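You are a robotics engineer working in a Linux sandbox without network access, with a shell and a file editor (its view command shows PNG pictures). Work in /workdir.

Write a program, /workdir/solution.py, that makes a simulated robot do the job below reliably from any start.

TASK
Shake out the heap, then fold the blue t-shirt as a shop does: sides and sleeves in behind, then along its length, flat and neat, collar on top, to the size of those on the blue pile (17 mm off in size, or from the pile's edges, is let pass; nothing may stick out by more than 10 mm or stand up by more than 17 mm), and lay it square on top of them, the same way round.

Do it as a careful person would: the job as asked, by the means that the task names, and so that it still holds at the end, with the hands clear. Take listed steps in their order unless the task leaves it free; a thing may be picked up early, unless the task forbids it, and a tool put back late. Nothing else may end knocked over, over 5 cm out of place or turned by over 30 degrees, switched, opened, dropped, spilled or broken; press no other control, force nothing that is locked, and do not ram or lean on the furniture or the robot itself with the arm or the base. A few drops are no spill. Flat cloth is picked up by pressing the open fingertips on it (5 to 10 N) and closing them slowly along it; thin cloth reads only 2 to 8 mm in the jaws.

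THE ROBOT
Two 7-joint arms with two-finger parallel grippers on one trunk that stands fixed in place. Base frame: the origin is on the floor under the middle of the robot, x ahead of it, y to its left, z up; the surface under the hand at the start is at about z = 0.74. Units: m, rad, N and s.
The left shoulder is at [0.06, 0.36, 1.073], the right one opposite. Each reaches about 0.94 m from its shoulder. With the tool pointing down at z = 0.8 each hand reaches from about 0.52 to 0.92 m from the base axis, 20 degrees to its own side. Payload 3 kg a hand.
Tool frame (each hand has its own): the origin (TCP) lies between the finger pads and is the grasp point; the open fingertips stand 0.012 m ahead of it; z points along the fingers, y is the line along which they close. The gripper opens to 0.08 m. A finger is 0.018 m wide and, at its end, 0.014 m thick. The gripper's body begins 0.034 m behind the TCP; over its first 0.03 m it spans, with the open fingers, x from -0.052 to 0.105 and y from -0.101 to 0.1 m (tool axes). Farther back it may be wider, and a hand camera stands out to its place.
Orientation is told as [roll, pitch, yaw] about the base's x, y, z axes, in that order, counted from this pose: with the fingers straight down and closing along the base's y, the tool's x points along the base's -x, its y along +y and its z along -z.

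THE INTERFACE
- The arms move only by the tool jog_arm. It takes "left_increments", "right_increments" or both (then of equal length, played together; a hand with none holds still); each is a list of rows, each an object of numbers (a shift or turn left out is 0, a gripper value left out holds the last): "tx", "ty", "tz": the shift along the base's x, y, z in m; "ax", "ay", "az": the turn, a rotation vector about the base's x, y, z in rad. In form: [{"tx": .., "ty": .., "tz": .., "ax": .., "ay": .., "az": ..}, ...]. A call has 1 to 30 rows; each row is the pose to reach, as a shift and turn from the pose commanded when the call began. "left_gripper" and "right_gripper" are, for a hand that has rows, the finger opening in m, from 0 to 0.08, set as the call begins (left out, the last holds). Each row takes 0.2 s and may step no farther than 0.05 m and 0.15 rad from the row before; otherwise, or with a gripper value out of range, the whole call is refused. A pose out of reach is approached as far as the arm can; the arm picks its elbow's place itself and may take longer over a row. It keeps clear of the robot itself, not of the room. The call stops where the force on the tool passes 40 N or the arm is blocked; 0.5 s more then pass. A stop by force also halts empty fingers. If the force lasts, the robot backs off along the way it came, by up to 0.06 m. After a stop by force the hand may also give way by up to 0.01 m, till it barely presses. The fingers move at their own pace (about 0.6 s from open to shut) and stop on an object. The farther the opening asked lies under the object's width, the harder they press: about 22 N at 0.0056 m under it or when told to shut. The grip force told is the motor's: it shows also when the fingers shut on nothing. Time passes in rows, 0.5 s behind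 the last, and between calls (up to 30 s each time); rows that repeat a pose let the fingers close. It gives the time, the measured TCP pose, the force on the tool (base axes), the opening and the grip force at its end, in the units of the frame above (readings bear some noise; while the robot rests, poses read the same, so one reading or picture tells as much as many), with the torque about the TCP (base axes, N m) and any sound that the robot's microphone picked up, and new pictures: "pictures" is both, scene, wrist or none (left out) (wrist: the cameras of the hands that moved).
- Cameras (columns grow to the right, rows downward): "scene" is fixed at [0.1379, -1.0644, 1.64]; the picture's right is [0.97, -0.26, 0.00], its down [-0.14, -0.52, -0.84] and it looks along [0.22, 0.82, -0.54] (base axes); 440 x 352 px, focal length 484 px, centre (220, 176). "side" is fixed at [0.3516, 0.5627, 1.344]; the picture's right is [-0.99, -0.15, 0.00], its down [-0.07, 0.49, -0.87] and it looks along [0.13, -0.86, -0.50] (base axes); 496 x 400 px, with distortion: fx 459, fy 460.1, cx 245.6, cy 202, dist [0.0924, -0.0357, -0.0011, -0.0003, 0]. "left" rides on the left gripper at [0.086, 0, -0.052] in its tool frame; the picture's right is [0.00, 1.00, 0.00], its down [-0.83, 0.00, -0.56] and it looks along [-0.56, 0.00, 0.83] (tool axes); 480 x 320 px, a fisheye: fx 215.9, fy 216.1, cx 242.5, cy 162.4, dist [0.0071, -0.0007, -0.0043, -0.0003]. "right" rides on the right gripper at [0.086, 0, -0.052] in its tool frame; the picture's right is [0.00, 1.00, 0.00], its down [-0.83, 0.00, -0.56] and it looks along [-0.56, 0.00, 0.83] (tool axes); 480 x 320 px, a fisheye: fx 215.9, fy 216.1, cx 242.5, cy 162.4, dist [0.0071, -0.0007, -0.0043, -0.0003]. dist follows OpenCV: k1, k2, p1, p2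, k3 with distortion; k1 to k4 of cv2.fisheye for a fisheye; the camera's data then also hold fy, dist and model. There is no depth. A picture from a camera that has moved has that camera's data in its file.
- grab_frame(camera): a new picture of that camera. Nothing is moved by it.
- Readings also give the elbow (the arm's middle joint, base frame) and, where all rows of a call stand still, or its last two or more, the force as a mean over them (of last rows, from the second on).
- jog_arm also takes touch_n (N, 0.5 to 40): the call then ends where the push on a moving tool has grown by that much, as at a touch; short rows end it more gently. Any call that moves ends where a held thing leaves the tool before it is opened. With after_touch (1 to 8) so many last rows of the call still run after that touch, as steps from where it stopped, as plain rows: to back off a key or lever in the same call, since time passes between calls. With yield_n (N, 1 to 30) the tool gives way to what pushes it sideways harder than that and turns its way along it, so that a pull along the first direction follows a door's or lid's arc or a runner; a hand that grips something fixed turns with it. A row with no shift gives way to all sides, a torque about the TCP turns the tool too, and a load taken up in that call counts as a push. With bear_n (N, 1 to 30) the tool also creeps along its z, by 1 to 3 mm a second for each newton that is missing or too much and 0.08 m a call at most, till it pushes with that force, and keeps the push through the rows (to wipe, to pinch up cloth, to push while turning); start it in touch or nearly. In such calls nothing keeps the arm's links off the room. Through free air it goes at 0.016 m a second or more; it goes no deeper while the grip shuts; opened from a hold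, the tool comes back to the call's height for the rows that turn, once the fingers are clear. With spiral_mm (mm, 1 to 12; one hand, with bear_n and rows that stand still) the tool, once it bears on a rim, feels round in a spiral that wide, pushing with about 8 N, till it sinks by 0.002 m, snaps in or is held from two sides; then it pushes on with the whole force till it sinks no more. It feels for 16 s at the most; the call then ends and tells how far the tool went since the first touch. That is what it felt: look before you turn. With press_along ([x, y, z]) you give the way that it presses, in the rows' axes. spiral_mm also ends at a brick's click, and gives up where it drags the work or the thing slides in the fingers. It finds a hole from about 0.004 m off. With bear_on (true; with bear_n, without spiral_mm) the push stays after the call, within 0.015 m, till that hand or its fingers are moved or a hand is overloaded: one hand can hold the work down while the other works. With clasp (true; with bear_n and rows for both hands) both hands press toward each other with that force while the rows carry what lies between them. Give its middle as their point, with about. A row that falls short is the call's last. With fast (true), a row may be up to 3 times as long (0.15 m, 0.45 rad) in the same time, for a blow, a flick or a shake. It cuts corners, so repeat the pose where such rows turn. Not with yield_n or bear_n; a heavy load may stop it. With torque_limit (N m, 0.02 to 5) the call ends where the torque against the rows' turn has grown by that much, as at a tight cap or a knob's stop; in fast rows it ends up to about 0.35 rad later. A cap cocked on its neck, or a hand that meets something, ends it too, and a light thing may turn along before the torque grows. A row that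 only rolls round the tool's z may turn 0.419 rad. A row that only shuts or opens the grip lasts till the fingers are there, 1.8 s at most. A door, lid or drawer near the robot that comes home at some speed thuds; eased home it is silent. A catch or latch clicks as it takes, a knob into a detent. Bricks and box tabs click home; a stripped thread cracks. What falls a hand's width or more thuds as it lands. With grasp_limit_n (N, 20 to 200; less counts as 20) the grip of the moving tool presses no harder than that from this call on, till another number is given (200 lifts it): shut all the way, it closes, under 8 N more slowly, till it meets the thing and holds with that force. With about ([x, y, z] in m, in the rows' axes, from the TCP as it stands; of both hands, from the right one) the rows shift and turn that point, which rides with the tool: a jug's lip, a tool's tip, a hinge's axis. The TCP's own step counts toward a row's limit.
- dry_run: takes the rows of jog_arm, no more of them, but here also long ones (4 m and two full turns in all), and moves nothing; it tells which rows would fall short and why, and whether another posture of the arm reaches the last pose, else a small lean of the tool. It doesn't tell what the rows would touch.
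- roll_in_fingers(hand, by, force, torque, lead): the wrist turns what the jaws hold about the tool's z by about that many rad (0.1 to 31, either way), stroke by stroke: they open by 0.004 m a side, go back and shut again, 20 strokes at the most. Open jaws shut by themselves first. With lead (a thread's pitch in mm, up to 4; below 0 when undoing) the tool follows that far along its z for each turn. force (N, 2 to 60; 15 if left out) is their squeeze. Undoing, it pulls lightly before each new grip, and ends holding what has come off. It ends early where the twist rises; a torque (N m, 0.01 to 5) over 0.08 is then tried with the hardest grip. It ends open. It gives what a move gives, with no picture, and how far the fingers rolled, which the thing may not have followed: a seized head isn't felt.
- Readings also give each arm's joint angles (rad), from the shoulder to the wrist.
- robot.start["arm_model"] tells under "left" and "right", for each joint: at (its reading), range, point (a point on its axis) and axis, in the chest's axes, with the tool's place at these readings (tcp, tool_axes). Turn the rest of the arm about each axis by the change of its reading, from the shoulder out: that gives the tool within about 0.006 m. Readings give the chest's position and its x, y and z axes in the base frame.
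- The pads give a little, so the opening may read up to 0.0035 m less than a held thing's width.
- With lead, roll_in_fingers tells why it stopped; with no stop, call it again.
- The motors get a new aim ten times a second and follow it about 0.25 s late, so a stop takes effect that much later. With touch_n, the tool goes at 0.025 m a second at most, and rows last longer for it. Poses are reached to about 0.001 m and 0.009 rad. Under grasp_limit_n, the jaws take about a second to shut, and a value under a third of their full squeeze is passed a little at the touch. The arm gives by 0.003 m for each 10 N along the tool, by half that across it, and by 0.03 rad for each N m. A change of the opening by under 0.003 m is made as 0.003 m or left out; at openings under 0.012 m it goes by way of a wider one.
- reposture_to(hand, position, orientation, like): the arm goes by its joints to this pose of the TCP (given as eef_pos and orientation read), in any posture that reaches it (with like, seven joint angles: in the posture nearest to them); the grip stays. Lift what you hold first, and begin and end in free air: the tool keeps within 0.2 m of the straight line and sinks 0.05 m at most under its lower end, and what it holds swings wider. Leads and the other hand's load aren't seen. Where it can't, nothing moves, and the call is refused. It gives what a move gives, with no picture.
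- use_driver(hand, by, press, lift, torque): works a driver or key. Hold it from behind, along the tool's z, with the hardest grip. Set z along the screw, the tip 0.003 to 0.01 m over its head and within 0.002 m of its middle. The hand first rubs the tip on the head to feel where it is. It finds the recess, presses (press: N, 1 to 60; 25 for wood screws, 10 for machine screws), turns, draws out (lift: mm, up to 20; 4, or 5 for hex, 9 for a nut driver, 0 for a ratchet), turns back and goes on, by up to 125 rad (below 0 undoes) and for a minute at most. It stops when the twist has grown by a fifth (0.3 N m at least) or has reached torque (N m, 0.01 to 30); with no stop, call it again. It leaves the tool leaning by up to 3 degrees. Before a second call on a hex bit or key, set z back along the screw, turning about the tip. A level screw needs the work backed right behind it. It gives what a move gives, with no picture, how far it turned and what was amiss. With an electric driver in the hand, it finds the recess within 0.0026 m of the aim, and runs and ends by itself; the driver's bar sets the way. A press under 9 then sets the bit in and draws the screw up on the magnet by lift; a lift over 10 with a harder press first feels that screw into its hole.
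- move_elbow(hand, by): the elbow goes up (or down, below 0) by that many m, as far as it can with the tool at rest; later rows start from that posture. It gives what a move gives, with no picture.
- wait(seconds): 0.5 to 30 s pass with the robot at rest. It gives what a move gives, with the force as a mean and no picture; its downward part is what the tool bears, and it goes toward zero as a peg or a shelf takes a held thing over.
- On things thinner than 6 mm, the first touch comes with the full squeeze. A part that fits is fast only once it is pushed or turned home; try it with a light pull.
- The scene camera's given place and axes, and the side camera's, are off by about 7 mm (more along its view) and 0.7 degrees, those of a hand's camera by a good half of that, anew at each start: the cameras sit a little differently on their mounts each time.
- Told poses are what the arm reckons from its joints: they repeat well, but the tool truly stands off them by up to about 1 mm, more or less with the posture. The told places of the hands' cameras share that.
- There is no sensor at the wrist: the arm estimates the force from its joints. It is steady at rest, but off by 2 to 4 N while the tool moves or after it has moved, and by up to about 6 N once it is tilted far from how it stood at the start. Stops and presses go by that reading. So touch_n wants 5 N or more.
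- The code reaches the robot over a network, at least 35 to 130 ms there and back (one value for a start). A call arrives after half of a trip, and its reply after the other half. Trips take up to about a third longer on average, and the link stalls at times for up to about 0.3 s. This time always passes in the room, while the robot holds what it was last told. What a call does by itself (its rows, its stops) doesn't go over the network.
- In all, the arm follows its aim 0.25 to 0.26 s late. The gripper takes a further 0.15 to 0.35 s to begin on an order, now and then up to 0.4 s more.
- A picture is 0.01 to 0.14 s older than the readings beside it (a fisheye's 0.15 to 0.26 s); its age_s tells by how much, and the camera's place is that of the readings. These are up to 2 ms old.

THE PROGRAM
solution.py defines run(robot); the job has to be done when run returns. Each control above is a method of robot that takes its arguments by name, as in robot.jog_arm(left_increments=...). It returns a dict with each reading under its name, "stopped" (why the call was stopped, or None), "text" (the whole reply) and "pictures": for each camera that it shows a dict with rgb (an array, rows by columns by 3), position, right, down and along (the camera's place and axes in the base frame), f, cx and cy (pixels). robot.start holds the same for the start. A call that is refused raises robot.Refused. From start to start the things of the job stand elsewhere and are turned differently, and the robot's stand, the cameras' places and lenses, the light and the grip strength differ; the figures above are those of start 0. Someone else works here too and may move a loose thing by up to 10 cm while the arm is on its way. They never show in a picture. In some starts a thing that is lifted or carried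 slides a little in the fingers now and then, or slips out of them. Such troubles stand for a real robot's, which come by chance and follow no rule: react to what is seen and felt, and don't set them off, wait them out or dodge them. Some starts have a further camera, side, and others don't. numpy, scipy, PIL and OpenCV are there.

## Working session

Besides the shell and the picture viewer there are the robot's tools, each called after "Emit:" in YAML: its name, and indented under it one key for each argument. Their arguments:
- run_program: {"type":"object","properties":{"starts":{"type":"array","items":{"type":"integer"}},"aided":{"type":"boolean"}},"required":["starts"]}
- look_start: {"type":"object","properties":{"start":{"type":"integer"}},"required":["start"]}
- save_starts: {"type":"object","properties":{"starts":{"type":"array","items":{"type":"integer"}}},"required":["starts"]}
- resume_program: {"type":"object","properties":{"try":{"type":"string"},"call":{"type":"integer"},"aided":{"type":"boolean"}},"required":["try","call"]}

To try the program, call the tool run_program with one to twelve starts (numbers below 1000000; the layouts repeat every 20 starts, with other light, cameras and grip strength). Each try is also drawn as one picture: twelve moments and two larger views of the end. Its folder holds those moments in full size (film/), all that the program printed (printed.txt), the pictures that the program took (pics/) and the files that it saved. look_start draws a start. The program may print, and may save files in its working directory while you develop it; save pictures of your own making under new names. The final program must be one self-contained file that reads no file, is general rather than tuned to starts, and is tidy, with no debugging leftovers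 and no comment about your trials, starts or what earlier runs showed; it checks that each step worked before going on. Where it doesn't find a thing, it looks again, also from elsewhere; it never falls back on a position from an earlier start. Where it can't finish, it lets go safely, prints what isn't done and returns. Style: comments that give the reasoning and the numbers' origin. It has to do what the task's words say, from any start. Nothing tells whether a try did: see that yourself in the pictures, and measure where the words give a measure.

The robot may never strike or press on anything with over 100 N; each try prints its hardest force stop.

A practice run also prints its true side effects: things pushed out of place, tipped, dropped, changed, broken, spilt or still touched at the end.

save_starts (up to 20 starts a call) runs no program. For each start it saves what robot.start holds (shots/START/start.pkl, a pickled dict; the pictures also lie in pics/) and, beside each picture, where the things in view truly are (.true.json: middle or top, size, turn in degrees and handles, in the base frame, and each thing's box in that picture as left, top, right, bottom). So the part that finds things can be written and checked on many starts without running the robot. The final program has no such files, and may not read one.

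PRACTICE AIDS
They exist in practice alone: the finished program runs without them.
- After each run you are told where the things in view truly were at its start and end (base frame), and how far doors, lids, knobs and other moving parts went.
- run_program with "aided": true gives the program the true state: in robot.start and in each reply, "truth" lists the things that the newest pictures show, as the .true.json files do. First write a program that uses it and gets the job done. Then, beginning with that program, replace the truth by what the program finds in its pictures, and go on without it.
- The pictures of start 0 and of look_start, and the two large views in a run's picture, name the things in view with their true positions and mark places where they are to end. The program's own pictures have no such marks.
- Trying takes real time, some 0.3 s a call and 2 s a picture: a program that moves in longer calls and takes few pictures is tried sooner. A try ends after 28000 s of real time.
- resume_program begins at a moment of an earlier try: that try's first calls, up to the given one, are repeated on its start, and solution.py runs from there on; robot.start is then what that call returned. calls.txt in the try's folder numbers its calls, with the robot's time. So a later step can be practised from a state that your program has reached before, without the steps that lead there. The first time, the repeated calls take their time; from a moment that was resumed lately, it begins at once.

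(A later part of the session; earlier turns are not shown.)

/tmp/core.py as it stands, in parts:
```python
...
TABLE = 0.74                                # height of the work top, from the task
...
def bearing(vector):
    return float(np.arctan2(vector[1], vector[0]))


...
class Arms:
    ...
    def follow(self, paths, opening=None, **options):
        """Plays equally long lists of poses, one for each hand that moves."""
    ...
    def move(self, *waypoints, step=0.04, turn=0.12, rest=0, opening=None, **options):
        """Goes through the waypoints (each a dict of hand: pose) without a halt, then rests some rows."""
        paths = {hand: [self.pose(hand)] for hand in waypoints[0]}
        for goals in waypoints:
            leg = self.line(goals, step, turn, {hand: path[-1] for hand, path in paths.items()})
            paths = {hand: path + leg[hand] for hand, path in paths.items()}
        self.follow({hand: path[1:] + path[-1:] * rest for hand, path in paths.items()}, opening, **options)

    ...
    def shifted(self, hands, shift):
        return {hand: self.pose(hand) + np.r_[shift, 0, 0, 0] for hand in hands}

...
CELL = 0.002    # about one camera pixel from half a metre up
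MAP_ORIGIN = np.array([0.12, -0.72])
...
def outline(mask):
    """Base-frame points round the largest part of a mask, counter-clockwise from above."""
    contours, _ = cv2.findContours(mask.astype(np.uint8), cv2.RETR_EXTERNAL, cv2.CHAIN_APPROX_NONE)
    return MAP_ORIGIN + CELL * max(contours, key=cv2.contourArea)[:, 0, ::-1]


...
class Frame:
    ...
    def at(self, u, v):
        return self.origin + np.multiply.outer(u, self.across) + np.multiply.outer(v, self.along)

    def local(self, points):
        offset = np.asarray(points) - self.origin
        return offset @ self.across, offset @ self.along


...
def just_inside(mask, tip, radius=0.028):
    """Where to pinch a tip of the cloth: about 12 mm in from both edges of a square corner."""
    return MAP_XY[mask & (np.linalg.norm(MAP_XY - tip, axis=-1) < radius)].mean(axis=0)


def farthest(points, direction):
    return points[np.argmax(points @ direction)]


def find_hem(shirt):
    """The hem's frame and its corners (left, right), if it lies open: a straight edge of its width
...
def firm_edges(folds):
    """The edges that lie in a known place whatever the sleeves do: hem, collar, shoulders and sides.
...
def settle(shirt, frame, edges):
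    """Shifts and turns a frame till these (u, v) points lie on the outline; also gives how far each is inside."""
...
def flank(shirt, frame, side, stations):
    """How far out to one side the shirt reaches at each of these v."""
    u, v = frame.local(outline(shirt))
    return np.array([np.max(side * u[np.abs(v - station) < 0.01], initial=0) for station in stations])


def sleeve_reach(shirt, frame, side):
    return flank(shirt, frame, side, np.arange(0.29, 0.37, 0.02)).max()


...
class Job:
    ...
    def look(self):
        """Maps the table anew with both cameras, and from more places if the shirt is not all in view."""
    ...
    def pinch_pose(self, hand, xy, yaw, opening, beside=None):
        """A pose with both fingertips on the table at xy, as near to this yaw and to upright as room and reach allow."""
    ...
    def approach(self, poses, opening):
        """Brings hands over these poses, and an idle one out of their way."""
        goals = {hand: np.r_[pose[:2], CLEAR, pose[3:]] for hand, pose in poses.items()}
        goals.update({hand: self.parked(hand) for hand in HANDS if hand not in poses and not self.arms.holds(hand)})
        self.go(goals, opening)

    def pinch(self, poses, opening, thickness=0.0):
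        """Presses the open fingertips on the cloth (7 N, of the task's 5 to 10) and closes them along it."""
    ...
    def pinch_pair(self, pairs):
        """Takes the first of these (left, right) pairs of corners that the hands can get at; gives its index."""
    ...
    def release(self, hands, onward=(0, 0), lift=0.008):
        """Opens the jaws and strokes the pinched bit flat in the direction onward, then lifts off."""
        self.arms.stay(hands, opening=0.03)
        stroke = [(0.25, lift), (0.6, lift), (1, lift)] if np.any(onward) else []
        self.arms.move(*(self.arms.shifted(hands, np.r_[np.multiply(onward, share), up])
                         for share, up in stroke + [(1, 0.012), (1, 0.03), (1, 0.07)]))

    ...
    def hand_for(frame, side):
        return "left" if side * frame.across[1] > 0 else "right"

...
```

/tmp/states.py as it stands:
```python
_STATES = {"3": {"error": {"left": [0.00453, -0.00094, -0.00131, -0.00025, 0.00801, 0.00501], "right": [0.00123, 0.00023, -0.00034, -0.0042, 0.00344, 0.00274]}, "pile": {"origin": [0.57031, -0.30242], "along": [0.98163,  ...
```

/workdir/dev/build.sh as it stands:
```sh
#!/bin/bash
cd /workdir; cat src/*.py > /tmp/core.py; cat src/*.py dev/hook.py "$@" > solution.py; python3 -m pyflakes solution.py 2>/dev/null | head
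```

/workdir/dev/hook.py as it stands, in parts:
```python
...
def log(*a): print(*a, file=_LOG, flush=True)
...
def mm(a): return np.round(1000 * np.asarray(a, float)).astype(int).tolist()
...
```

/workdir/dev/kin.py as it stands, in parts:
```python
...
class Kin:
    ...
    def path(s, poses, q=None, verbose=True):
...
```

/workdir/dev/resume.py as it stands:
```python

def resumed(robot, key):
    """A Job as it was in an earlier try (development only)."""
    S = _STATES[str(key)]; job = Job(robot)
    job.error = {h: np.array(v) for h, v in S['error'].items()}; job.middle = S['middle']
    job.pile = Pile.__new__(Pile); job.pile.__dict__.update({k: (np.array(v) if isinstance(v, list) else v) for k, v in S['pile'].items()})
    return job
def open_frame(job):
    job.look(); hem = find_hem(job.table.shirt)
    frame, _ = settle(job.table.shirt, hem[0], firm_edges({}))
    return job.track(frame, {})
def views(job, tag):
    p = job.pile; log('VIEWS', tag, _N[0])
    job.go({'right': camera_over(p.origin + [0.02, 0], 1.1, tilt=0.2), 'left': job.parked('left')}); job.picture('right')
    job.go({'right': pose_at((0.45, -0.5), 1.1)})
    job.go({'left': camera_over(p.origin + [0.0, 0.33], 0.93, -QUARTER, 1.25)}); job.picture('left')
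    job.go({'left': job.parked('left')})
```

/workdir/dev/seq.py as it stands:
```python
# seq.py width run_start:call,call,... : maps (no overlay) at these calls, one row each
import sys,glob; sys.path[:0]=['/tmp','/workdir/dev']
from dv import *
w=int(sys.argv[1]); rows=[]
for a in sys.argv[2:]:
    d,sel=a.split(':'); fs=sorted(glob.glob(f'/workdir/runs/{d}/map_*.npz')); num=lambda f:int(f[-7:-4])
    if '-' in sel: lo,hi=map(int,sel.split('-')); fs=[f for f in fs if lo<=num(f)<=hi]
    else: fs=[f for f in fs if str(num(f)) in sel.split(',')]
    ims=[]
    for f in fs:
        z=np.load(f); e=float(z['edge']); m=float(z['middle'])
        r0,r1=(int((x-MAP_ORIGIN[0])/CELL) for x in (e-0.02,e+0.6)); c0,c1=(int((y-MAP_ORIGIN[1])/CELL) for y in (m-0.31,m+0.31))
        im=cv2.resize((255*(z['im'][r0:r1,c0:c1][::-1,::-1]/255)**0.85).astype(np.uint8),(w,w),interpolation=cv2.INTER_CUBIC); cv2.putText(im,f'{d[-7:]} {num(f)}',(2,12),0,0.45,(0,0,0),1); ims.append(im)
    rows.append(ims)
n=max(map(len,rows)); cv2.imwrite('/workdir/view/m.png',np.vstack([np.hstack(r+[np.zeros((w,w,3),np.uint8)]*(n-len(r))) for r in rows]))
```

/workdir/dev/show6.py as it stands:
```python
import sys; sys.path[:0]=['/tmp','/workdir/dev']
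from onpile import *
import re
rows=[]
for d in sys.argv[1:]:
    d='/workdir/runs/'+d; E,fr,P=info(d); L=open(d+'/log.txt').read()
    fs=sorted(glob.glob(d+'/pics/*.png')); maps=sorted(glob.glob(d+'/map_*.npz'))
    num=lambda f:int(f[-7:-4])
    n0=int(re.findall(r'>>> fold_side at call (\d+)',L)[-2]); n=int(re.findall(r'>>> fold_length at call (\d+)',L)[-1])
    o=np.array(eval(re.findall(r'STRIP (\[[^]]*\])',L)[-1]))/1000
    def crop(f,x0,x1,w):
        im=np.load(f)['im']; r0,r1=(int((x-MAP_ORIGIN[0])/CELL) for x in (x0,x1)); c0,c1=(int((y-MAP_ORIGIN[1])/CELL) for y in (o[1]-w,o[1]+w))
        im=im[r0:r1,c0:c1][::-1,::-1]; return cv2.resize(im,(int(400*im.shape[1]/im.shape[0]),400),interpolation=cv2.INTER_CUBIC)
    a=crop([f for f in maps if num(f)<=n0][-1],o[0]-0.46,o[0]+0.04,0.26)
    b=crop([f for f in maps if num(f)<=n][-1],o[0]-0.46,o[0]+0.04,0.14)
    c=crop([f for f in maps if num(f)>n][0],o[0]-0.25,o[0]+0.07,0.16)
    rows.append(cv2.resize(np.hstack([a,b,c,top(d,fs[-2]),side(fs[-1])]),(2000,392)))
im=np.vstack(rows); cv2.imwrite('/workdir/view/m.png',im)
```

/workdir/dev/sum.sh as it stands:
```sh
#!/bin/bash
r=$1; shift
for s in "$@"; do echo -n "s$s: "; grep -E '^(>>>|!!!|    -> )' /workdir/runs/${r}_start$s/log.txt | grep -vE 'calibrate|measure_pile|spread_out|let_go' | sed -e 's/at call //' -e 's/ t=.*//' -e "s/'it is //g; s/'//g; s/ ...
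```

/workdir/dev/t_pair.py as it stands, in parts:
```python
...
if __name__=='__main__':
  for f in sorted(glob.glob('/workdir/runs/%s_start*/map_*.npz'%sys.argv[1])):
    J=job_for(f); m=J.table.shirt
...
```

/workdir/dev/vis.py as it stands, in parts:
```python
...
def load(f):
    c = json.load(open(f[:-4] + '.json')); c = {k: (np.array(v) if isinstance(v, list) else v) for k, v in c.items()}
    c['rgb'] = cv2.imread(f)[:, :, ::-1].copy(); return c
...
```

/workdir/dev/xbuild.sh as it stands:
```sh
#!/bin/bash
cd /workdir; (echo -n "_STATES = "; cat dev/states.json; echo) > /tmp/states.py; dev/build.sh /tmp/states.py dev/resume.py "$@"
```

```bash
cd /workdir; dev/sum.sh 028 12 13 14 15 16 17 18 19; python3 dev/show6.py 028_start12 028_start15 028_start17 028_start18 028_start19
```

```text
s12: shake_out 29|span 0.453|corners 70|span 0.349|flaws [off, not flat] [29, 43] [234, 208]|hem 88|span 0.299|flaws [not flat] [10, 17] [185, 183]|hem 105|span 0.301|flaws [] [8, 16] [189, 179]|fold_sides 122|open_sleeve 122|fold_side 129|draw_in 151|draw_in 160|draw_in 169|fold_side 178|draw_in 200|draw_in 209|fold_length 218|stack 229|inspect_stack 241|!!! fault the shirt does not lie on the pile with its front in place|!!! fault the shirt stands out over the piles edge|t=428.4 real=2617
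s13: shake_out 28|span 0.454|flaws [face up, off, not flat, sleeve] [76, 104] [75, 54]|hem 67|span 0.301|!!! hem 76: the left arm fell short|shake_out 84|span 0.456|flaws [off, not flat, sleeve] [74, 122] [43, 112]|hem 123|span 0.301|!!! hem 132: the left arm fell short|corners 139|span 0.455|corners 155|span 0.453|flaws [face up, off, not flat, sleeve] [52, 88] [135, 80]|hem 171|!!! hem 171: the hands cannot get at two corners of the shirt|flaws [face up, off, not flat, sleeve] [52, 89] [132, 81]|hem 175|!!! hem 175: the hands cannot get at two corners of the shirt|flaws [face up, off, not flat, sleeve] [52, 89] [137, 78]|shake_out 179|span 0.456|!!! out of time|t=445.2 real=3110
s14: shake_out 28|span 0.455|flaws [off, not flat] [90, 106] [240, 242]|hem 66|span 0.302|!!! hem 75: the left arm fell short|flaws [face up, off, not flat, sleeve] [59, 75] [117, 109]|hem 83|span 0.301|flaws [not flat] [13, 19] [238, 198]|hem 100|span 0.301|flaws [not flat] [10, 17] [205, 195]|hem 116|span 0.302|flaws [not flat] [11, 17] [202, 201]|hem 132|span 0.301|flaws [not flat] [13, 16] [205, 204]|hem 149|span 0.302|flaws [not flat] [15, 19] [205, 206]|hem 165|span 0.301|flaws [not flat] [15, 20] [206, 209]|shake_out 182|span 0.455|corners 221|span 0.454|flaws [off, not flat] [73, 83] [253, 240]|!!! out of time|t=458.6 real=3160
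s15: shake_out 29|span 0.455|corners 67|span 0.334|flaws [face up, off, not flat] [25, 31] [237, 230]|hem 85|!!! hem 85: the hands cannot get at two corners of the shirt|flaws [face up, off, not flat] [25, 31] [236, 231]|hem 89|!!! hem 89: the hands cannot get at two corners of the shirt|flaws [face up, off, not flat] [24, 33] [233, 229]|shake_out 93|span 0.455|corners 131|span 0.353|flaws [face up, not flat, sleeve] [65, 79] [158, 260]|hem 150|span 0.302|flaws [face up, off, not flat, sleeve] [40, 64] [203, 150]|hem 167|span 0.301|flaws [face up, off, not flat] [37, 61] [204, 203]|hem 185|span 0.300|flaws [face up, off, not flat, sleeve] [32, 55] [212, 172]|hem 202|!!! hem 208: the left arm fell short|flaws [face up, off, not flat, sleeve] [32, 54] [210, 170]|hem 214|span 0.303|flaws [] [6, 11] [251, 238]|fold_sides 238|fold_side 238|fold_side 260|draw_in 282|draw_in 291|draw_in 300|fold_length 309|!!! fault the shirt is not folded to the piles length|stack 320|inspect_stack 332|t=626.5 real=3772
s16: shake_out 29|span 0.455|flaws [off, not flat] [94, 100] [247, 253]|hem 67|span 0.302|!!! hem 75: the left arm fell short|shake_out 83|span 0.455|corners 126|span 0.454|flaws [face up, off, not flat] [93, 102] [244, 250]|hem 141|span 0.300|flaws [face up] [4, 12] [213, 248]|hem 158|span 0.302|!!! hem 167: the left arm fell short|flaws [face up, off, not flat, sleeve] [30, 48] [158, 192]|hem 176|span 0.270|!!! hem 187: the left arm fell short|flaws [face up, off, not flat, sleeve] [39, 44] [154, 122]|shake_out 194|span 0.454|!!! out of time|t=460.0 real=3107
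s17: shake_out 29|span 0.455|corners 68|span 0.455|flaws [face up, off, not flat] [86, 96] [243, 249]|hem 84|span 0.301|flaws [face up] [3, 6] [206, 236]|hem 99|span 0.301|flaws [face up, off, not flat, sleeve] [27, 55] [166, 187]|hem 116|span 0.302|flaws [not flat] [11, 14] [197, 188]|hem 132|span 0.301|flaws [] [6, 12] [178, 196]|fold_sides 147|open_sleeve 147|open_sleeve 155|fold_side 162|draw_in 184|draw_in 193|draw_in 202|fold_side 211|fold_length 233|stack 247|inspect_stack 259|t=475.2 real=2985
s18: shake_out 28|span 0.454|corners 66|span 0.454|flaws [off, not flat] [89, 98] [248, 240]|hem 82|span 0.301|flaws [off, not flat, sleeve] [54, 62] [147, 123]|hem 98|span 0.301|flaws [not flat] [21, 26] [237, 202]|hem 114|span 0.301|flaws [not flat] [16, 17] [193, 202]|hem 130|span 0.301|flaws [not flat] [13, 15] [198, 200]|hem 146|span 0.301|flaws [not flat] [13, 18] [192, 206]|hem 162|span 0.301|flaws [] [6, 15] [193, 206]|fold_sides 178|open_sleeve 178|open_sleeve 186|fold_side 193|draw_in 215|draw_in 224|draw_in 233|fold_side 242|!!! fault the shirt is not folded to the piles width|fold_length 264|!!! fault the shirt is not folded to the piles length|!!! fault something sticks out of the folded shirt|stack 275|inspect_stack 287|!!! fault the shirt does not lie on the pile with its front in place|!!! fault the shirt stands out over the piles edge|t=537.9 real=3347
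s19: shake_out 28|span 0.455|corners 69|span 0.455|corners 85|span 0.455|flaws [off, not flat] [73, 87] [229, 251]|hem 100|span 0.301|shake_out 118|span 0.456|corners 157|span 0.455|flaws [off, not flat] [67, 74] [250, 234]|hem 173|span 0.302|flaws [off, not flat] [23, 39] [197, 213]|hem 190|span 0.302|flaws [] [5, 8] [200, 194]|fold_sides 206|open_sleeve 206|open_sleeve 213|fold_side 220|fold_side 242|draw_in 264|draw_in 273|draw_in 282|fold_length 291|!!! fault the shirt is not folded to the piles length|!!! fault something sticks out of the folded shirt|stack 302|inspect_stack 314|!!! fault the shirt stands out over the piles edge|t=616.8 real=3943
/028_start12 top 0.822 corners u,v [[102, -106], [-104, -99], [-98, 91], [116, 86]] neck [53. 98.] centre [  1. -15.] 0.792
/028_start15 top 0.818 corners u,v [[-92, -101], [-90, 89], [104, 74], [91, -109]] neck [ 12. 103.] centre [  3. -11.] 0.795
/028_start17 top 0.831 corners u,v [[101, -107], [-99, -99], [-108, 75], [106, 82]] neck [24. 95.] centre [  1. -18.] 0.796
/028_start18 top 0.82 corners u,v [[105, -105], [-110, -107], [-121, 60], [101, 110]] neck [71. 92.] centre [  9. -13.] 0.791
/028_start19 top 0.82 corners u,v [[-95, -102], [-91, 100], [114, 73], [98, -108]] neck [ 13. 107.] centre [  7. -14.] 0.793
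```

View /workdir/view/m.png

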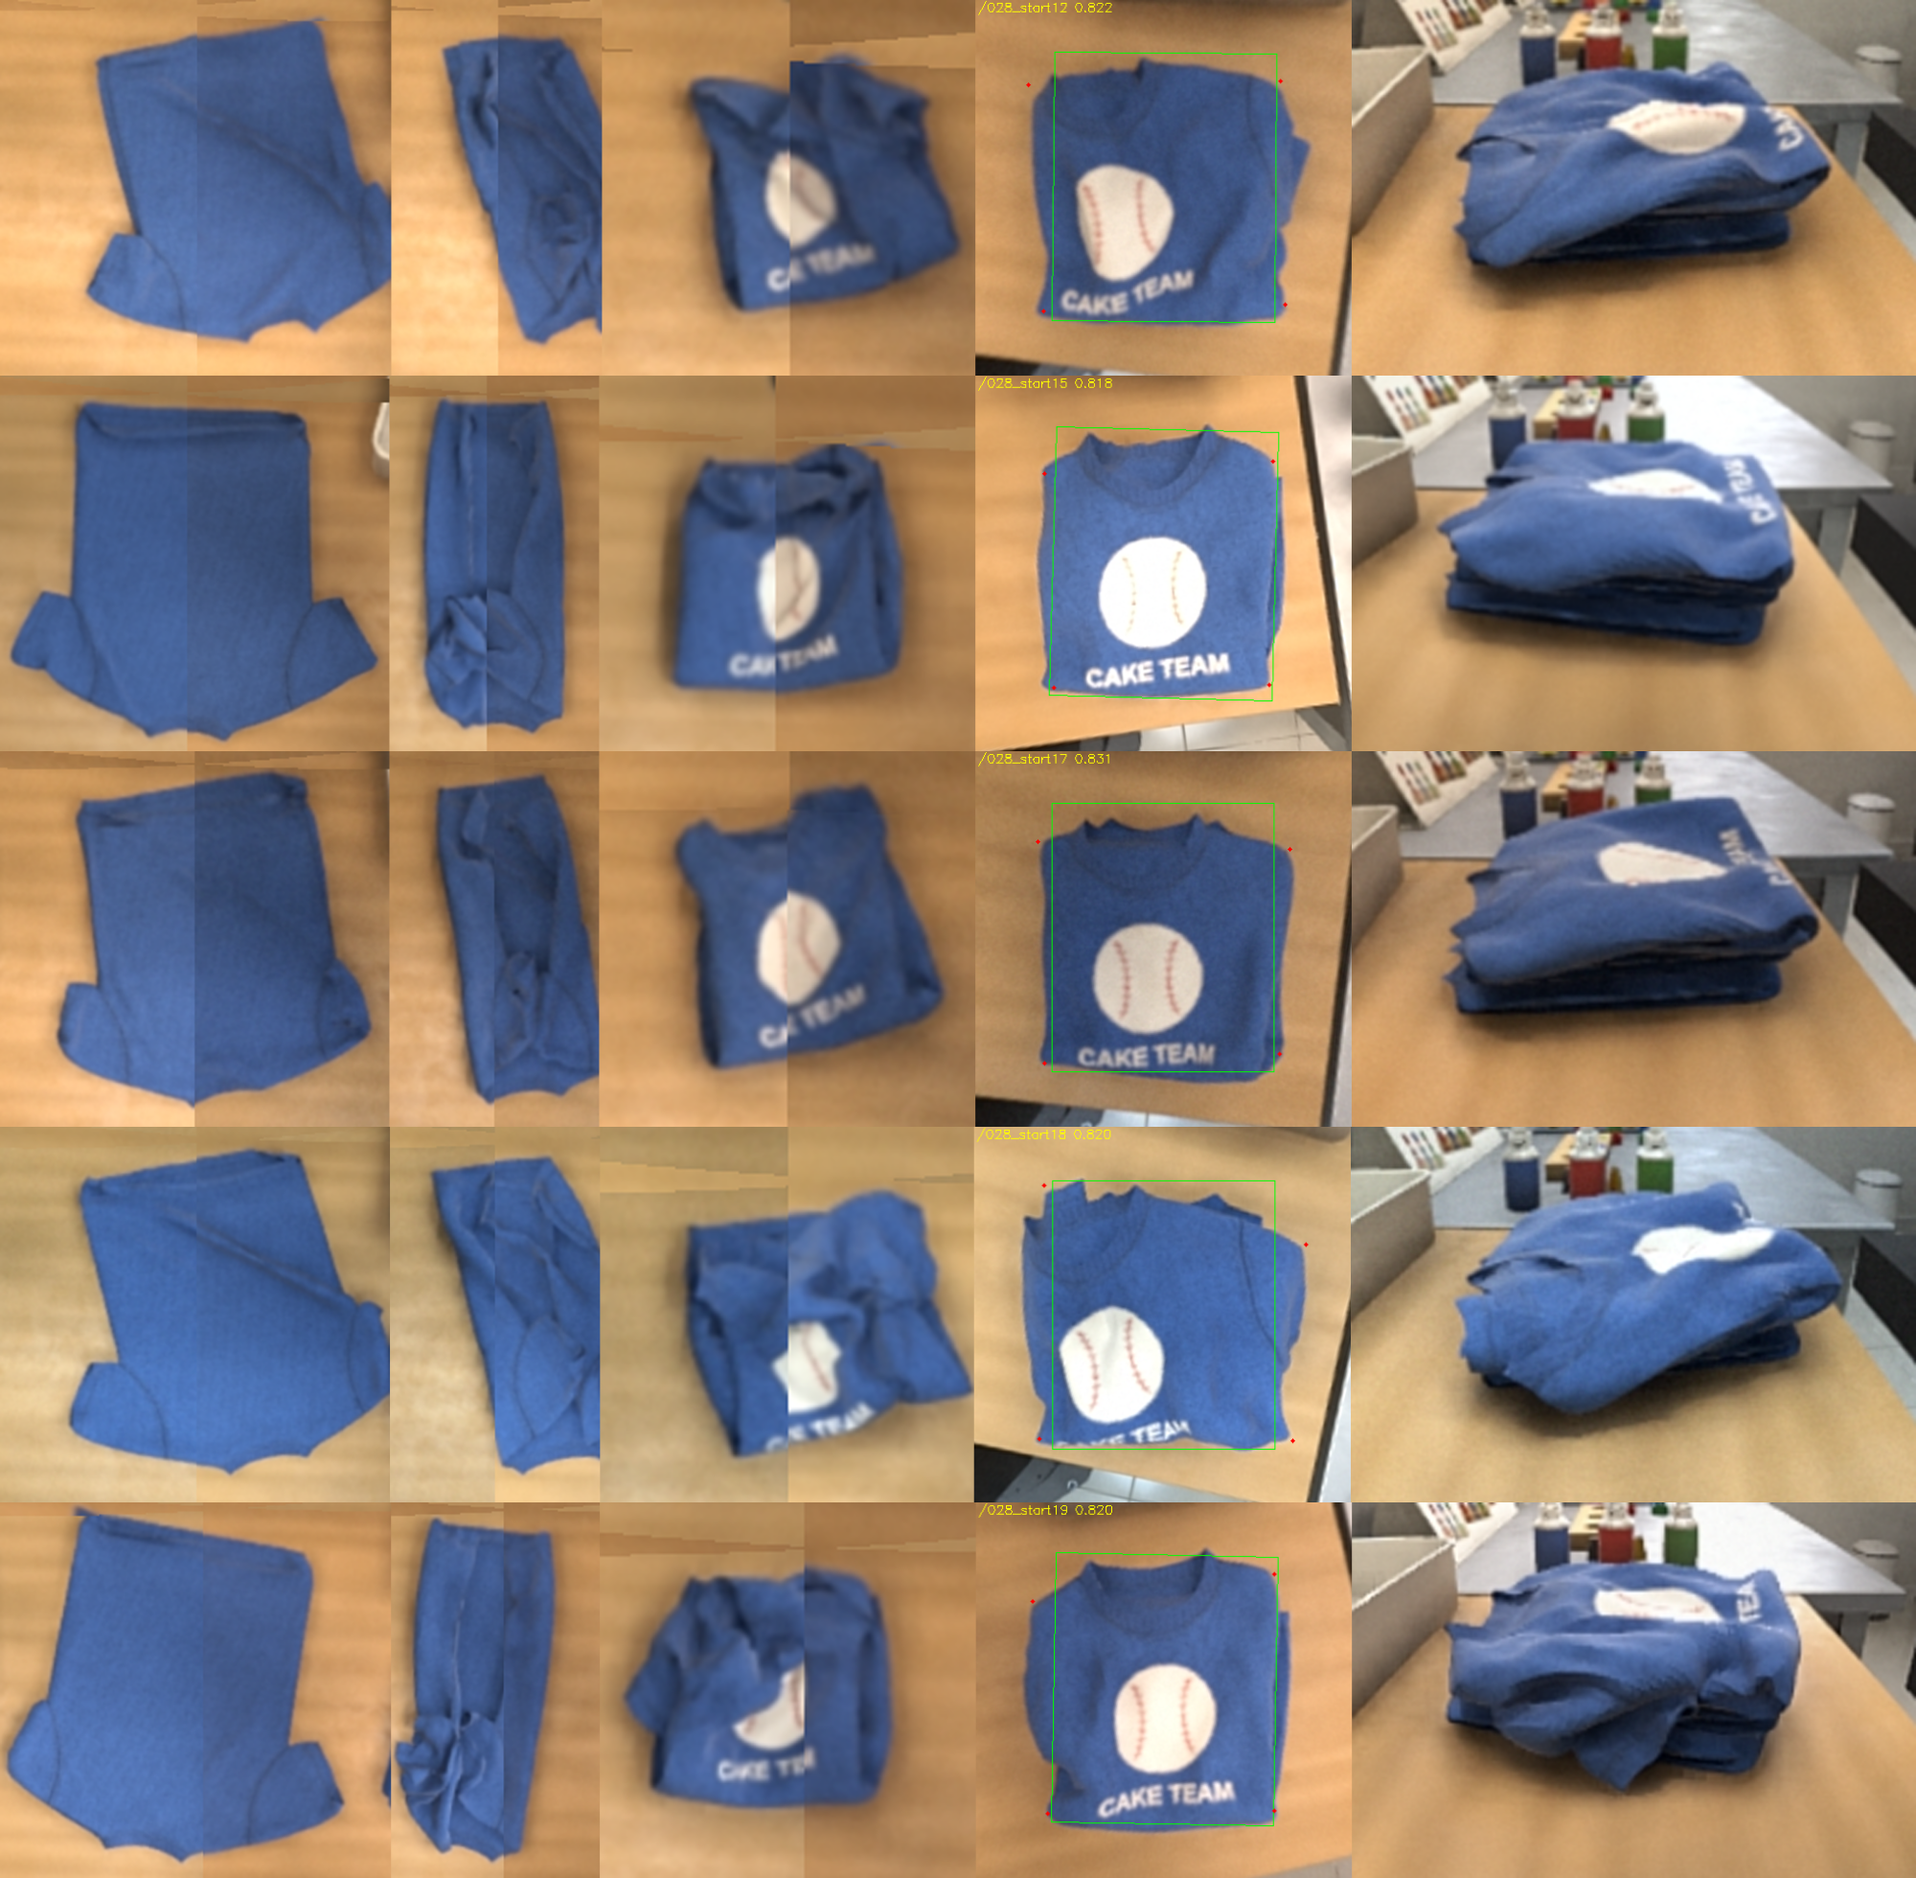

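```bash
cd /workdir; cat src/*.py > /tmp/core.py; python3 - <<'E'
import json,glob,numpy as np,re
S=json.load(open('dev/states.json'))
for s in range(12,20):
    L=open(f'runs/028_start{s}/log.txt').read()
    err=json.loads(re.findall(r'ERROR (.*)',L)[0]); P=json.loads(re.findall(r' PILE (.*)',L)[0])
    m=np.load(sorted(glob.glob(f'runs/028_start{s}/map_*.npz'))[-1])
    S[str(s)]=dict(error=err,pile=P,middle=float(m['middle'])); print(s,S[str(s)]['middle'],float(m['edge']))
json.dump(S,open('dev/states.json','w'))
E
cat > dev/x7.py <<'E'

def brush(job, frame, side, way, back):
    hand, arms = job.hand_for(frame, side), job.arms
    pose = job.pinch_pose(hand, frame.at(side * 0.125, 0.315), bearing(-side * frame.across), 0.04)
    job.approach({hand: pose}, 0.04)
    arms.move({hand: pose + [0, 0, 0.007, 0, 0, 0]})
    arms.follow({hand: [arms.pose(hand)] * 4}, bear_n=5)
    there = arms.shifted([hand], np.r_[-side * way * frame.across - 0.015 * frame.along, 0])
    home = arms.shifted([hand], (0, 0, 0))
    arms.move(*([there, there, home] if back else [there]), step=0.02, rest=1, bear_n=5)
    arms.move(arms.shifted([hand], (0, 0, 0.07)))
def show(job, frame):
    job.look()
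    for s in (1, -1): log('    FLANK', s, mm(flank(job.table.shirt, frame, s, np.arange(0.01, 0.41, 0.03))))
def run(robot):
    job = resumed(robot, 12)
    job.look(); hem = find_hem(job.table.shirt)
    frame, _ = settle(job.table.shirt, hem[0], firm_edges({}))
    brush(job, frame, 1, 0.12, True); show(job, frame)
    brush(job, frame, -1, 0.12, False); show(job, frame)
    rim = outline(job.table.shirt); side = -1
    cuff = farthest(rim[frame.local(rim)[1] > 0.29], side * frame.across + 0.3 * frame.along)
    hand = job.hand_for(frame, side)
    pose = job.pinch_pose(hand, just_inside(job.table.shirt, cuff), bearing(-side * frame.across), 0.03)
    job.pinch({hand: pose}, 0.03)
    job.arms.move(job.arms.shifted([hand], (0, 0, 0.012)), {hand: np.r_[frame.at(side * 0.22, 0.325), TABLE + 0.024, pose[3:]]}, step=0.02)
    job.release([hand], 0.015 * side * frame.across, lift=0.004)
    show(job, frame)
E
dev/xbuild.sh dev/x7.py; sed -n 120,124p runs/028_start12/calls.txt | cut -c1-200
```

```text
12 0.0400000000000002 0.258
13 -0.04499999999999987 0.302
14 0.0400000000000002 0.258
15 0.05000000000000021 0.254
16 0.06500000000000022 0.254
17 0.045000000000000207 0.26
18 0.030000000000000193 0.256
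19 -0.05999999999999989 0.252
120 225.5 s reposture_to
121 225.5 s grab_frame
122 225.6 s grab_frame
123 228.3 s jog_arm
124 229.9 s jog_arm
```

Emit:
resume_program:
  try: "028_start12"
  call: 122
  aided: true

```text
start 12: the program ran to its end; ended at 278 s after 36 calls; force stops 0; side effects: none; picture: runs/029_start12/film.png
truly, at the start (base frame, m): blue t-shirt middle [0.412, -0.063, 0.774], its own corners (two of the hem, then the upper outer ends) [[0.423, -0.029, 0.741], [0.434, -0.087, 0.742], [0.421, -0.175, 0.741], [0.369, -0.01, 0.741]], the middle of its top edge [0.417, -0.087, 0.797], 18% lying open; folded blue t-shirt middle [0.442, -0.326, 0.771], turned -83.0 degrees; folded blue t-shirt middle [0.454, -0.316, 0.75], turned -86.0 degrees; icing bottle middle [0.468, -0.59, 0.791], turned -90.0 degrees; icing bottle middle [0.388, -0.59, 0.791], turned -90.0 degrees; icing bottle middle [0.548, -0.59, 0.791], turned -90.0 degrees; washing basket middle [0.734, -0.351, 0.777], turned -84.0 degrees
truly, at the end (base frame, m): blue t-shirt middle [0.515, 0.067, 0.745], its own corners (two of the hem, then the upper outer ends) [[0.744, 0.188, 0.752], [0.702, -0.075, 0.754], [0.424, -0.1, 0.748], [0.422, 0.258, 0.741]], the middle of its top edge [0.328, 0.089, 0.742], 89% lying open; folded blue t-shirt middle [0.442, -0.326, 0.771], turned -83.0 degrees; folded blue t-shirt middle [0.454, -0.316, 0.75], turned -86.0 degrees
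truly, parts that move: light switch rocker turns from -7 (shut) to 7 (open) degrees: 7 at the start, 7 to 7 on the way, 7 at the end
```

```bash
cd /workdir; grep -vE '^      Q|TRUTH' runs/029_start12/log.txt | cut -c1-220; python3 dev/seq.py 480 029_start12:0-99
```

```text
[1] go<look  t=226.6 real=996 L[0.566, 0.26, 1.144, 0.002, -0.311, 0.003] w=0.0798 F=[-0.2, -2.1, -1.0] R[0.566, -0.18, 1.144, -0.0, -0.314, 0.002] w=0.0801 F=[-2.4, 1.0, 1.2] 
[2] snap left picture<look
[3] snap right picture<look
[4] go<look  t=228.4 real=1001 L[0.587, 0.261, 1.169, -0.002, 0.004, -0.005] w=0.0798 F=[0.6, -1.2, 0.5] R[0.586, -0.18, 1.168, -0.002, 0.007, -0.004] w=0.0801 F=[-0.4, 0.5, 1.0] 
[5] snap left picture<look
[6] snap right picture<look
=== look at call 6 area=0.1306
[7] go<approach<brush  t=231.8 real=1007 L[0.449, 0.419, 1.08, -0.005, 0.004, -0.0] w=0.0396 F=[-0.1, -0.9, 0.1] R[0.424, -0.086, 0.93, 1.545, 0.0, 0.002] w=0.0399 F=[-0.8, 0.2, 2.1] 
[8] brush  t=233.3 real=1011 R[0.424, -0.086, 0.759, 1.545, 0.0, 0.0] w=0.0399 F=[-0.8, 0.8, 1.8] 
[9] brush  t=234.8 real=1024 R[0.424, -0.086, 0.756, 1.545, 0.0, 0.0] w=0.0399 F=[-1.5, -0.3, 2.5] 
[10] brush  t=238.5 real=1058 R[0.424, -0.084, 0.756, 1.545, 0.005, -0.0] w=0.0402 F=[1.0, 1.6, 4.0] 
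[11] brush  t=239.5 real=1064 R[0.424, -0.086, 0.824, 1.543, 0.002, -0.0] w=0.0399 F=[0.0, 0.5, 1.3] 
[12] rise<go<look  t=240.5 real=1065 R[0.423, -0.086, 0.93, 1.543, 0.002, -0.0] w=0.0399 F=[0.9, 0.4, 0.4] 
[13] go<look<show  t=242.6 real=1068 L[0.563, 0.26, 1.144, 0.004, -0.312, 0.003] w=0.0798 F=[-0.1, -1.2, 0.7] R[0.564, -0.18, 1.144, -0.007, -0.316, 0.001] w=0.0801 F=[-1.3, 0.8, 1.9] 
[14] snap left picture<look<show
[15] snap right picture<look<show
=== look at call 15 area=0.1288
    FLANK 1 [147, 152, 151, 152, 155, 153, 152, 153, 178, 183, 188, 184, 175, 126]
    FLANK -1 [151, 157, 158, 157, 158, 155, 154, 152, 170, 176, 177, 180, 173, 114]
[16] go<approach<brush  t=245.1 real=1074 L[0.431, 0.164, 0.931, -1.599, 0.003, -0.0] w=0.0396 F=[-1.3, -1.8, -0.1] R[0.45, -0.42, 1.08, 0.005, -0.0, 0.005] w=0.0399 F=[0.4, -0.3, 1.0] 
[17] brush  t=246.7 real=1078 L[0.431, 0.164, 0.758, -1.599, -0.005, 0.005] w=0.0396 F=[0.4, -0.3, -0.6] 
[18] brush  t=248.0 real=1086 L[0.431, 0.164, 0.755, -1.599, -0.002, 0.005] w=0.0396 F=[-1.8, 1.0, 7.8] 
[19] brush  t=250.2 real=1102 L[0.443, 0.044, 0.755, -1.599, -0.002, 0.005] w=0.0396 F=[-0.8, 1.7, 3.9] 
[20] brush  t=251.1 real=1109 L[0.443, 0.044, 0.823, -1.599, -0.003, 0.003] w=0.0396 F=[-0.3, -0.9, -0.5] 
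[21] rise<go<look  t=252.1 real=1110 L[0.443, 0.045, 0.93, -1.599, -0.003, 0.003] w=0.0396 F=[-0.1, -0.3, -1.3] 
[22] go<look<show  t=254.8 real=1114 L[0.563, 0.26, 1.144, -0.003, -0.314, -0.003] w=0.0798 F=[-0.7, -1.6, 0.5] R[0.563, -0.18, 1.144, -0.003, -0.311, -0.002] w=0.0801 F=[-0.6, 0.1, 1.3] 
[23] snap left picture<look<show
[24] snap right picture<look<show
=== look at call 24 area=0.0989
    FLANK 1 [149, 152, 151, 152, 155, 155, 154, 153, 180, 183, 188, 184, 175, 126]
    FLANK -1 [65, 148, 152, 145, 132, 119, 104, 84, 70, 70, 63, 60, 37, 0]
[25] go<approach<pinch  t=257.4 real=1121 L[0.417, 0.089, 0.93, -1.6, -0.002, 0.0] w=0.0303 F=[0.0, 0.2, -0.2] R[0.45, -0.42, 1.08, 0.002, 0.001, 0.0] w=0.0303 F=[-0.7, 1.1, 1.2] 
[26] pinch  t=259.1 real=1126 L[0.418, 0.09, 0.759, -1.597, 0.005, -0.004] w=0.0303 F=[-1.3, -0.8, 0.8] 
[27] pinch  t=260.4 real=1137 L[0.418, 0.09, 0.757, -1.597, 0.008, -0.007] w=0.0303 F=[-2.7, -0.5, 7.6] 
[28] pinch  t=262.6 real=1153 L[0.418, 0.09, 0.757, -1.597, 0.007, -0.005] w=0.0042 F=[0.6, 0.0, 7.4] 
[29]   t=265.1 real=1169 L[0.423, 0.259, 0.761, -1.601, -0.004, 0.002] w=0.0042 F=[-0.4, -1.7, -0.1] 
[30] release  t=270.7 real=1194 L[0.423, 0.26, 0.761, -1.601, -0.004, 0.003] w=0.0303 F=[-1.0, -1.1, 0.0] 
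[31] release  t=273.2 real=1202 L[0.424, 0.274, 0.832, -1.601, -0.004, 0.003] w=0.0303 F=[-0.7, -1.4, -0.2] 
[32] rise<go<look  t=274.2 real=1204 L[0.423, 0.274, 0.929, -1.601, -0.004, 0.002] w=0.0303 F=[-0.4, -1.6, -0.8] 
[33] go<look<show  t=276.9 real=1207 L[0.563, 0.26, 1.145, 0.002, -0.316, 0.001] w=0.0801 F=[1.4, -1.0, -1.5] R[0.564, -0.181, 1.144, -0.003, -0.316, 0.002] w=0.0801 F=[-0.1, -0.4, 1.9] 
[34] straighten_elbow<look<show reposture_to t=278.3 real=1209 L[0.563, 0.26, 1.145, 0.002, -0.316, -0.001] w=0.0801 F=[1.1, -1.6, -0.2] 
[35] snap left picture<look<show
[36] snap right picture<look<show
=== look at call 36 area=0.1323
    FLANK 1 [19, 134, 137, 138, 136, 135, 130, 127, 126, 156, 160, 158, 145, 124]
    FLANK -1 [169, 174, 177, 179, 182, 183, 186, 186, 226, 230, 241, 234, 195, 146]
```

View /workdir/view/m.png

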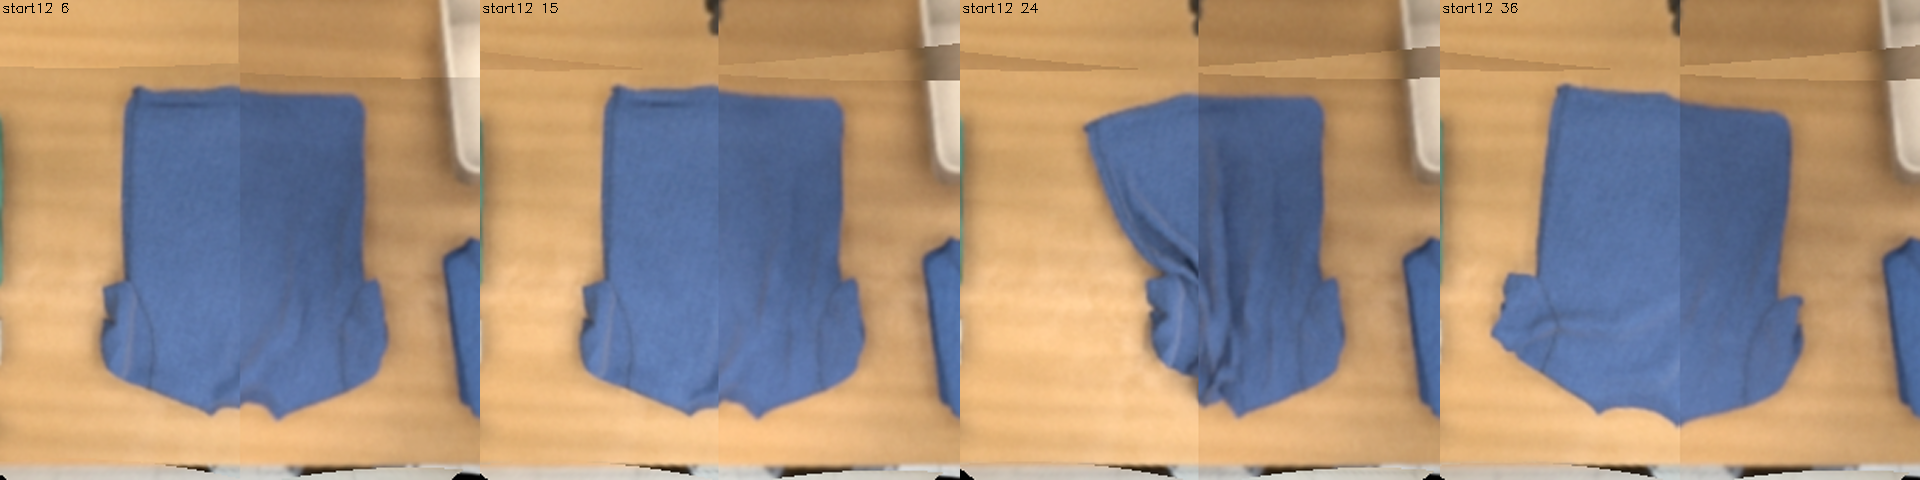

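```bash
cd /workdir; cat > dev/t_lays.py <<'E'
import sys,glob,re; sys.path[:0]=['/tmp','/workdir/dev']
from dv import *
rows=[]
for d in sorted(glob.glob('/workdir/runs/0[12]*_start*')):
    if not os.path.exists(d+'/log.txt'): continue
    L=open(d+'/log.txt').read(); fs=sorted(glob.glob(d+'/map_*.npz')); num=lambda f:int(f[-7:-4])
    for c in map(int,re.findall(r'>>> lay_by_hem at call (\d+)',L)):
        a=[f for f in fs if num(f)<=c]; b=[f for f in fs if num(f)>c]
        if not a or not b: continue
        out=[]
        for f in (a[-1],b[0]):
            z=np.load(f)
            if 'shirt' not in z: out=None; break
            m=z['shirt']; hem=find_hem(m) if m.any() else None
            if hem is None: out=None; break
            fr=hem[0]; out.append((f,round(np.degrees(bearing(fr.along))),[int(1000*sleeve_reach(m,fr,s)) for s in (1,-1)]))
        if out and min(out[0][2])>215: rows.append(out); print(d[-12:],num(out[0][0]),num(out[1][0]),out[0][1:],out[1][1:])
E
python3 dev/t_lays.py
```

```text
s/020_start2 83 98 (5, [236, 227]) (178, [173, 224])
s/021_start0 71 88 (-21, [257, 250]) (91, [0, 111])
s/021_start2 69 86 (-23, [250, 246]) (88, [0, 66])
s/021_start3 87 106 (-5, [221, 255]) (-176, [206, 200])
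s/021_start6 85 103 (179, [247, 225]) (93, [39, 62])
/028_start16 141 158 (-2, [261, 231]) (173, [213, 248])
/028_start17 84 99 (0, [234, 258]) (-179, [197, 244])
/028_start18 82 98 (2, [234, 254]) (85, [73, 170])
/028_start19 173 190 (4, [238, 245]) (-83, [194, 209])
```

```bash
cd /workdir; python3 dev/seq.py 390 020_start2:83,98 021_start3:87,106 028_start16:141,158 028_start17:84,99 028_start19:173,190,206 028_start15:214,238; python3 - <<'E'
import cv2,numpy as np
im=cv2.imread('/workdir/view/m.png'); w=390
t=[im[r*w:(r+1)*w,c*w:(c+1)*w] for r in range(6) for c in range(3)]; t=[x for x in t if x.any()]
while len(t)%5: t.append(np.zeros_like(t[0]))
cv2.imwrite('/workdir/view/m.png',np.vstack([np.hstack(t[i:i+5]) for i in range(0,len(t),5)]))
E
```

```text
(no output)
```

View /workdir/view/m.png

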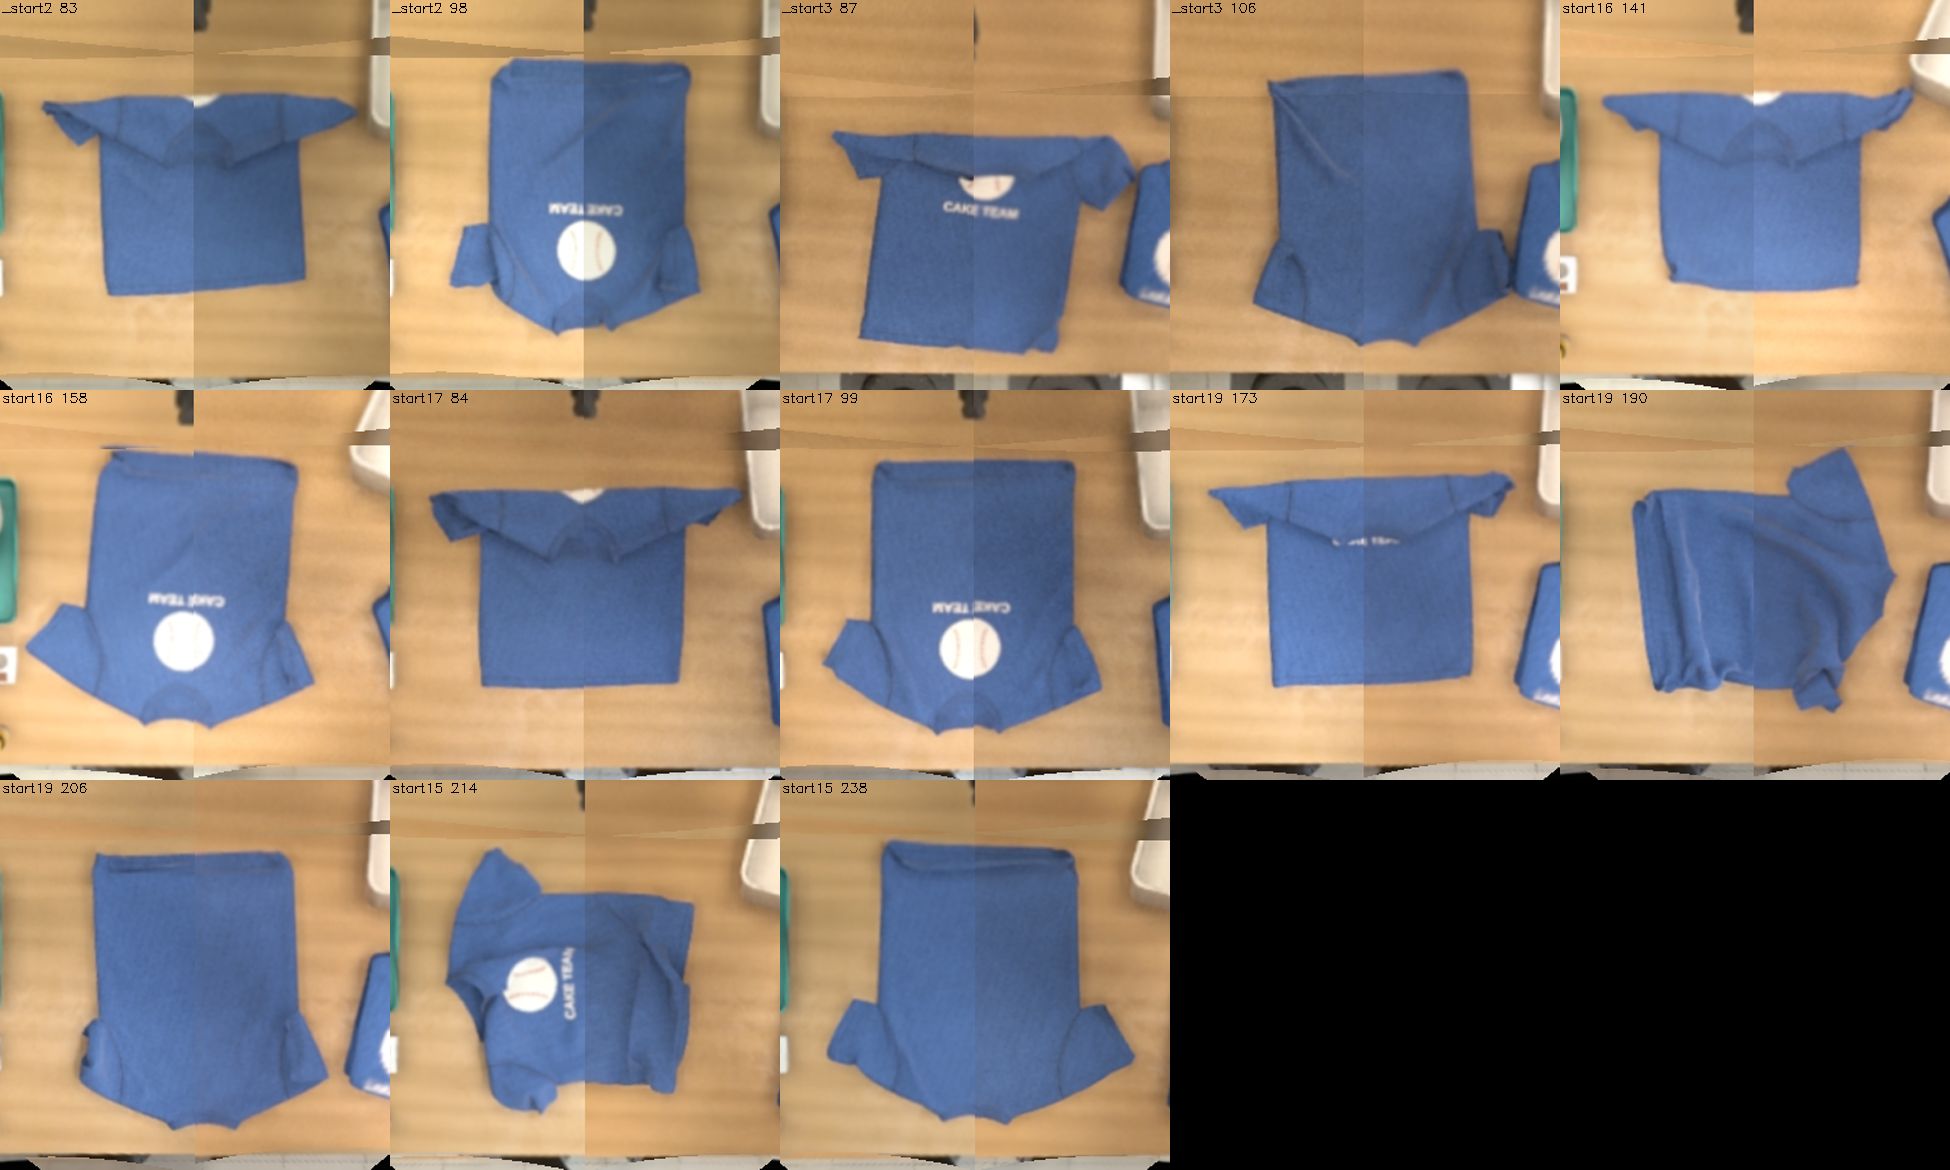

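```bash
cd /workdir; cat > dev/t_dbl.py <<'E'
import sys,glob,re; sys.path[:0]=['/tmp','/workdir/dev']
from dv import *
w=245; tiles=[]
def tile(f,txt,pts=()):
    z=np.load(f); e=float(z['edge']); m=float(z['middle'])
    im=(255*(z['im']/255)**0.85).astype(np.uint8).copy()
    for p,c in zip(pts,((0,0,255),(0,255,255))):
        r,cc=np.round((np.array(p)-MAP_ORIGIN)/CELL).astype(int); cv2.circle(im,(cc,r),4,c,-1)
    r0,r1=(int((x-MAP_ORIGIN[0])/CELL) for x in (e-0.02,e+0.6)); c0,c1=(int((y-MAP_ORIGIN[1])/CELL) for y in (m-0.31,m+0.31))
    im=cv2.resize(im[r0:r1,c0:c1][::-1,::-1],(w,w),interpolation=cv2.INTER_AREA); cv2.putText(im,txt,(2,12),0,0.42,(0,0,0),1); return im
for pat in sys.argv[1:]:
  for d in sorted(glob.glob('/workdir/runs/%s_start*'%pat)):
    L=open(d+'/log.txt').read(); fs=sorted(glob.glob(d+'/map_*.npz')); num=lambda f:int(f[-7:-4])
    for m in re.finditer(r'>>> (lay_by_corners) at call (\d+)',L):
        c=int(m.group(2)); a=[f for f in fs if num(f)<=c]; b=[f for f in fs if num(f)>c]
        if not a or not b: continue
        rest=L[m.end():]; p=re.search(r'\] pinch<pinch_pair.*L\[([-\d.]+), ([-\d.]+).*R\[([-\d.]+), ([-\d.]+)',rest[:3000]); sp=re.search(r'span ([\d.]+)',rest)
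        pts=np.array(list(map(float,p.groups()))).reshape(2,2) if p else ()
        tiles+=[tile(a[-1],d[-11:]+' %d'%c,pts),tile(b[0],sp.group(1) if sp else '')]
while len(tiles)%8: tiles.append(np.zeros_like(tiles[0]))
cv2.imwrite('/workdir/view/m.png',np.vstack([np.hstack(tiles[i:i+8]) for i in range(0,len(tiles),8)]))
E
python3 dev/t_dbl.py 020 021 028
```

```text
(no output)
```

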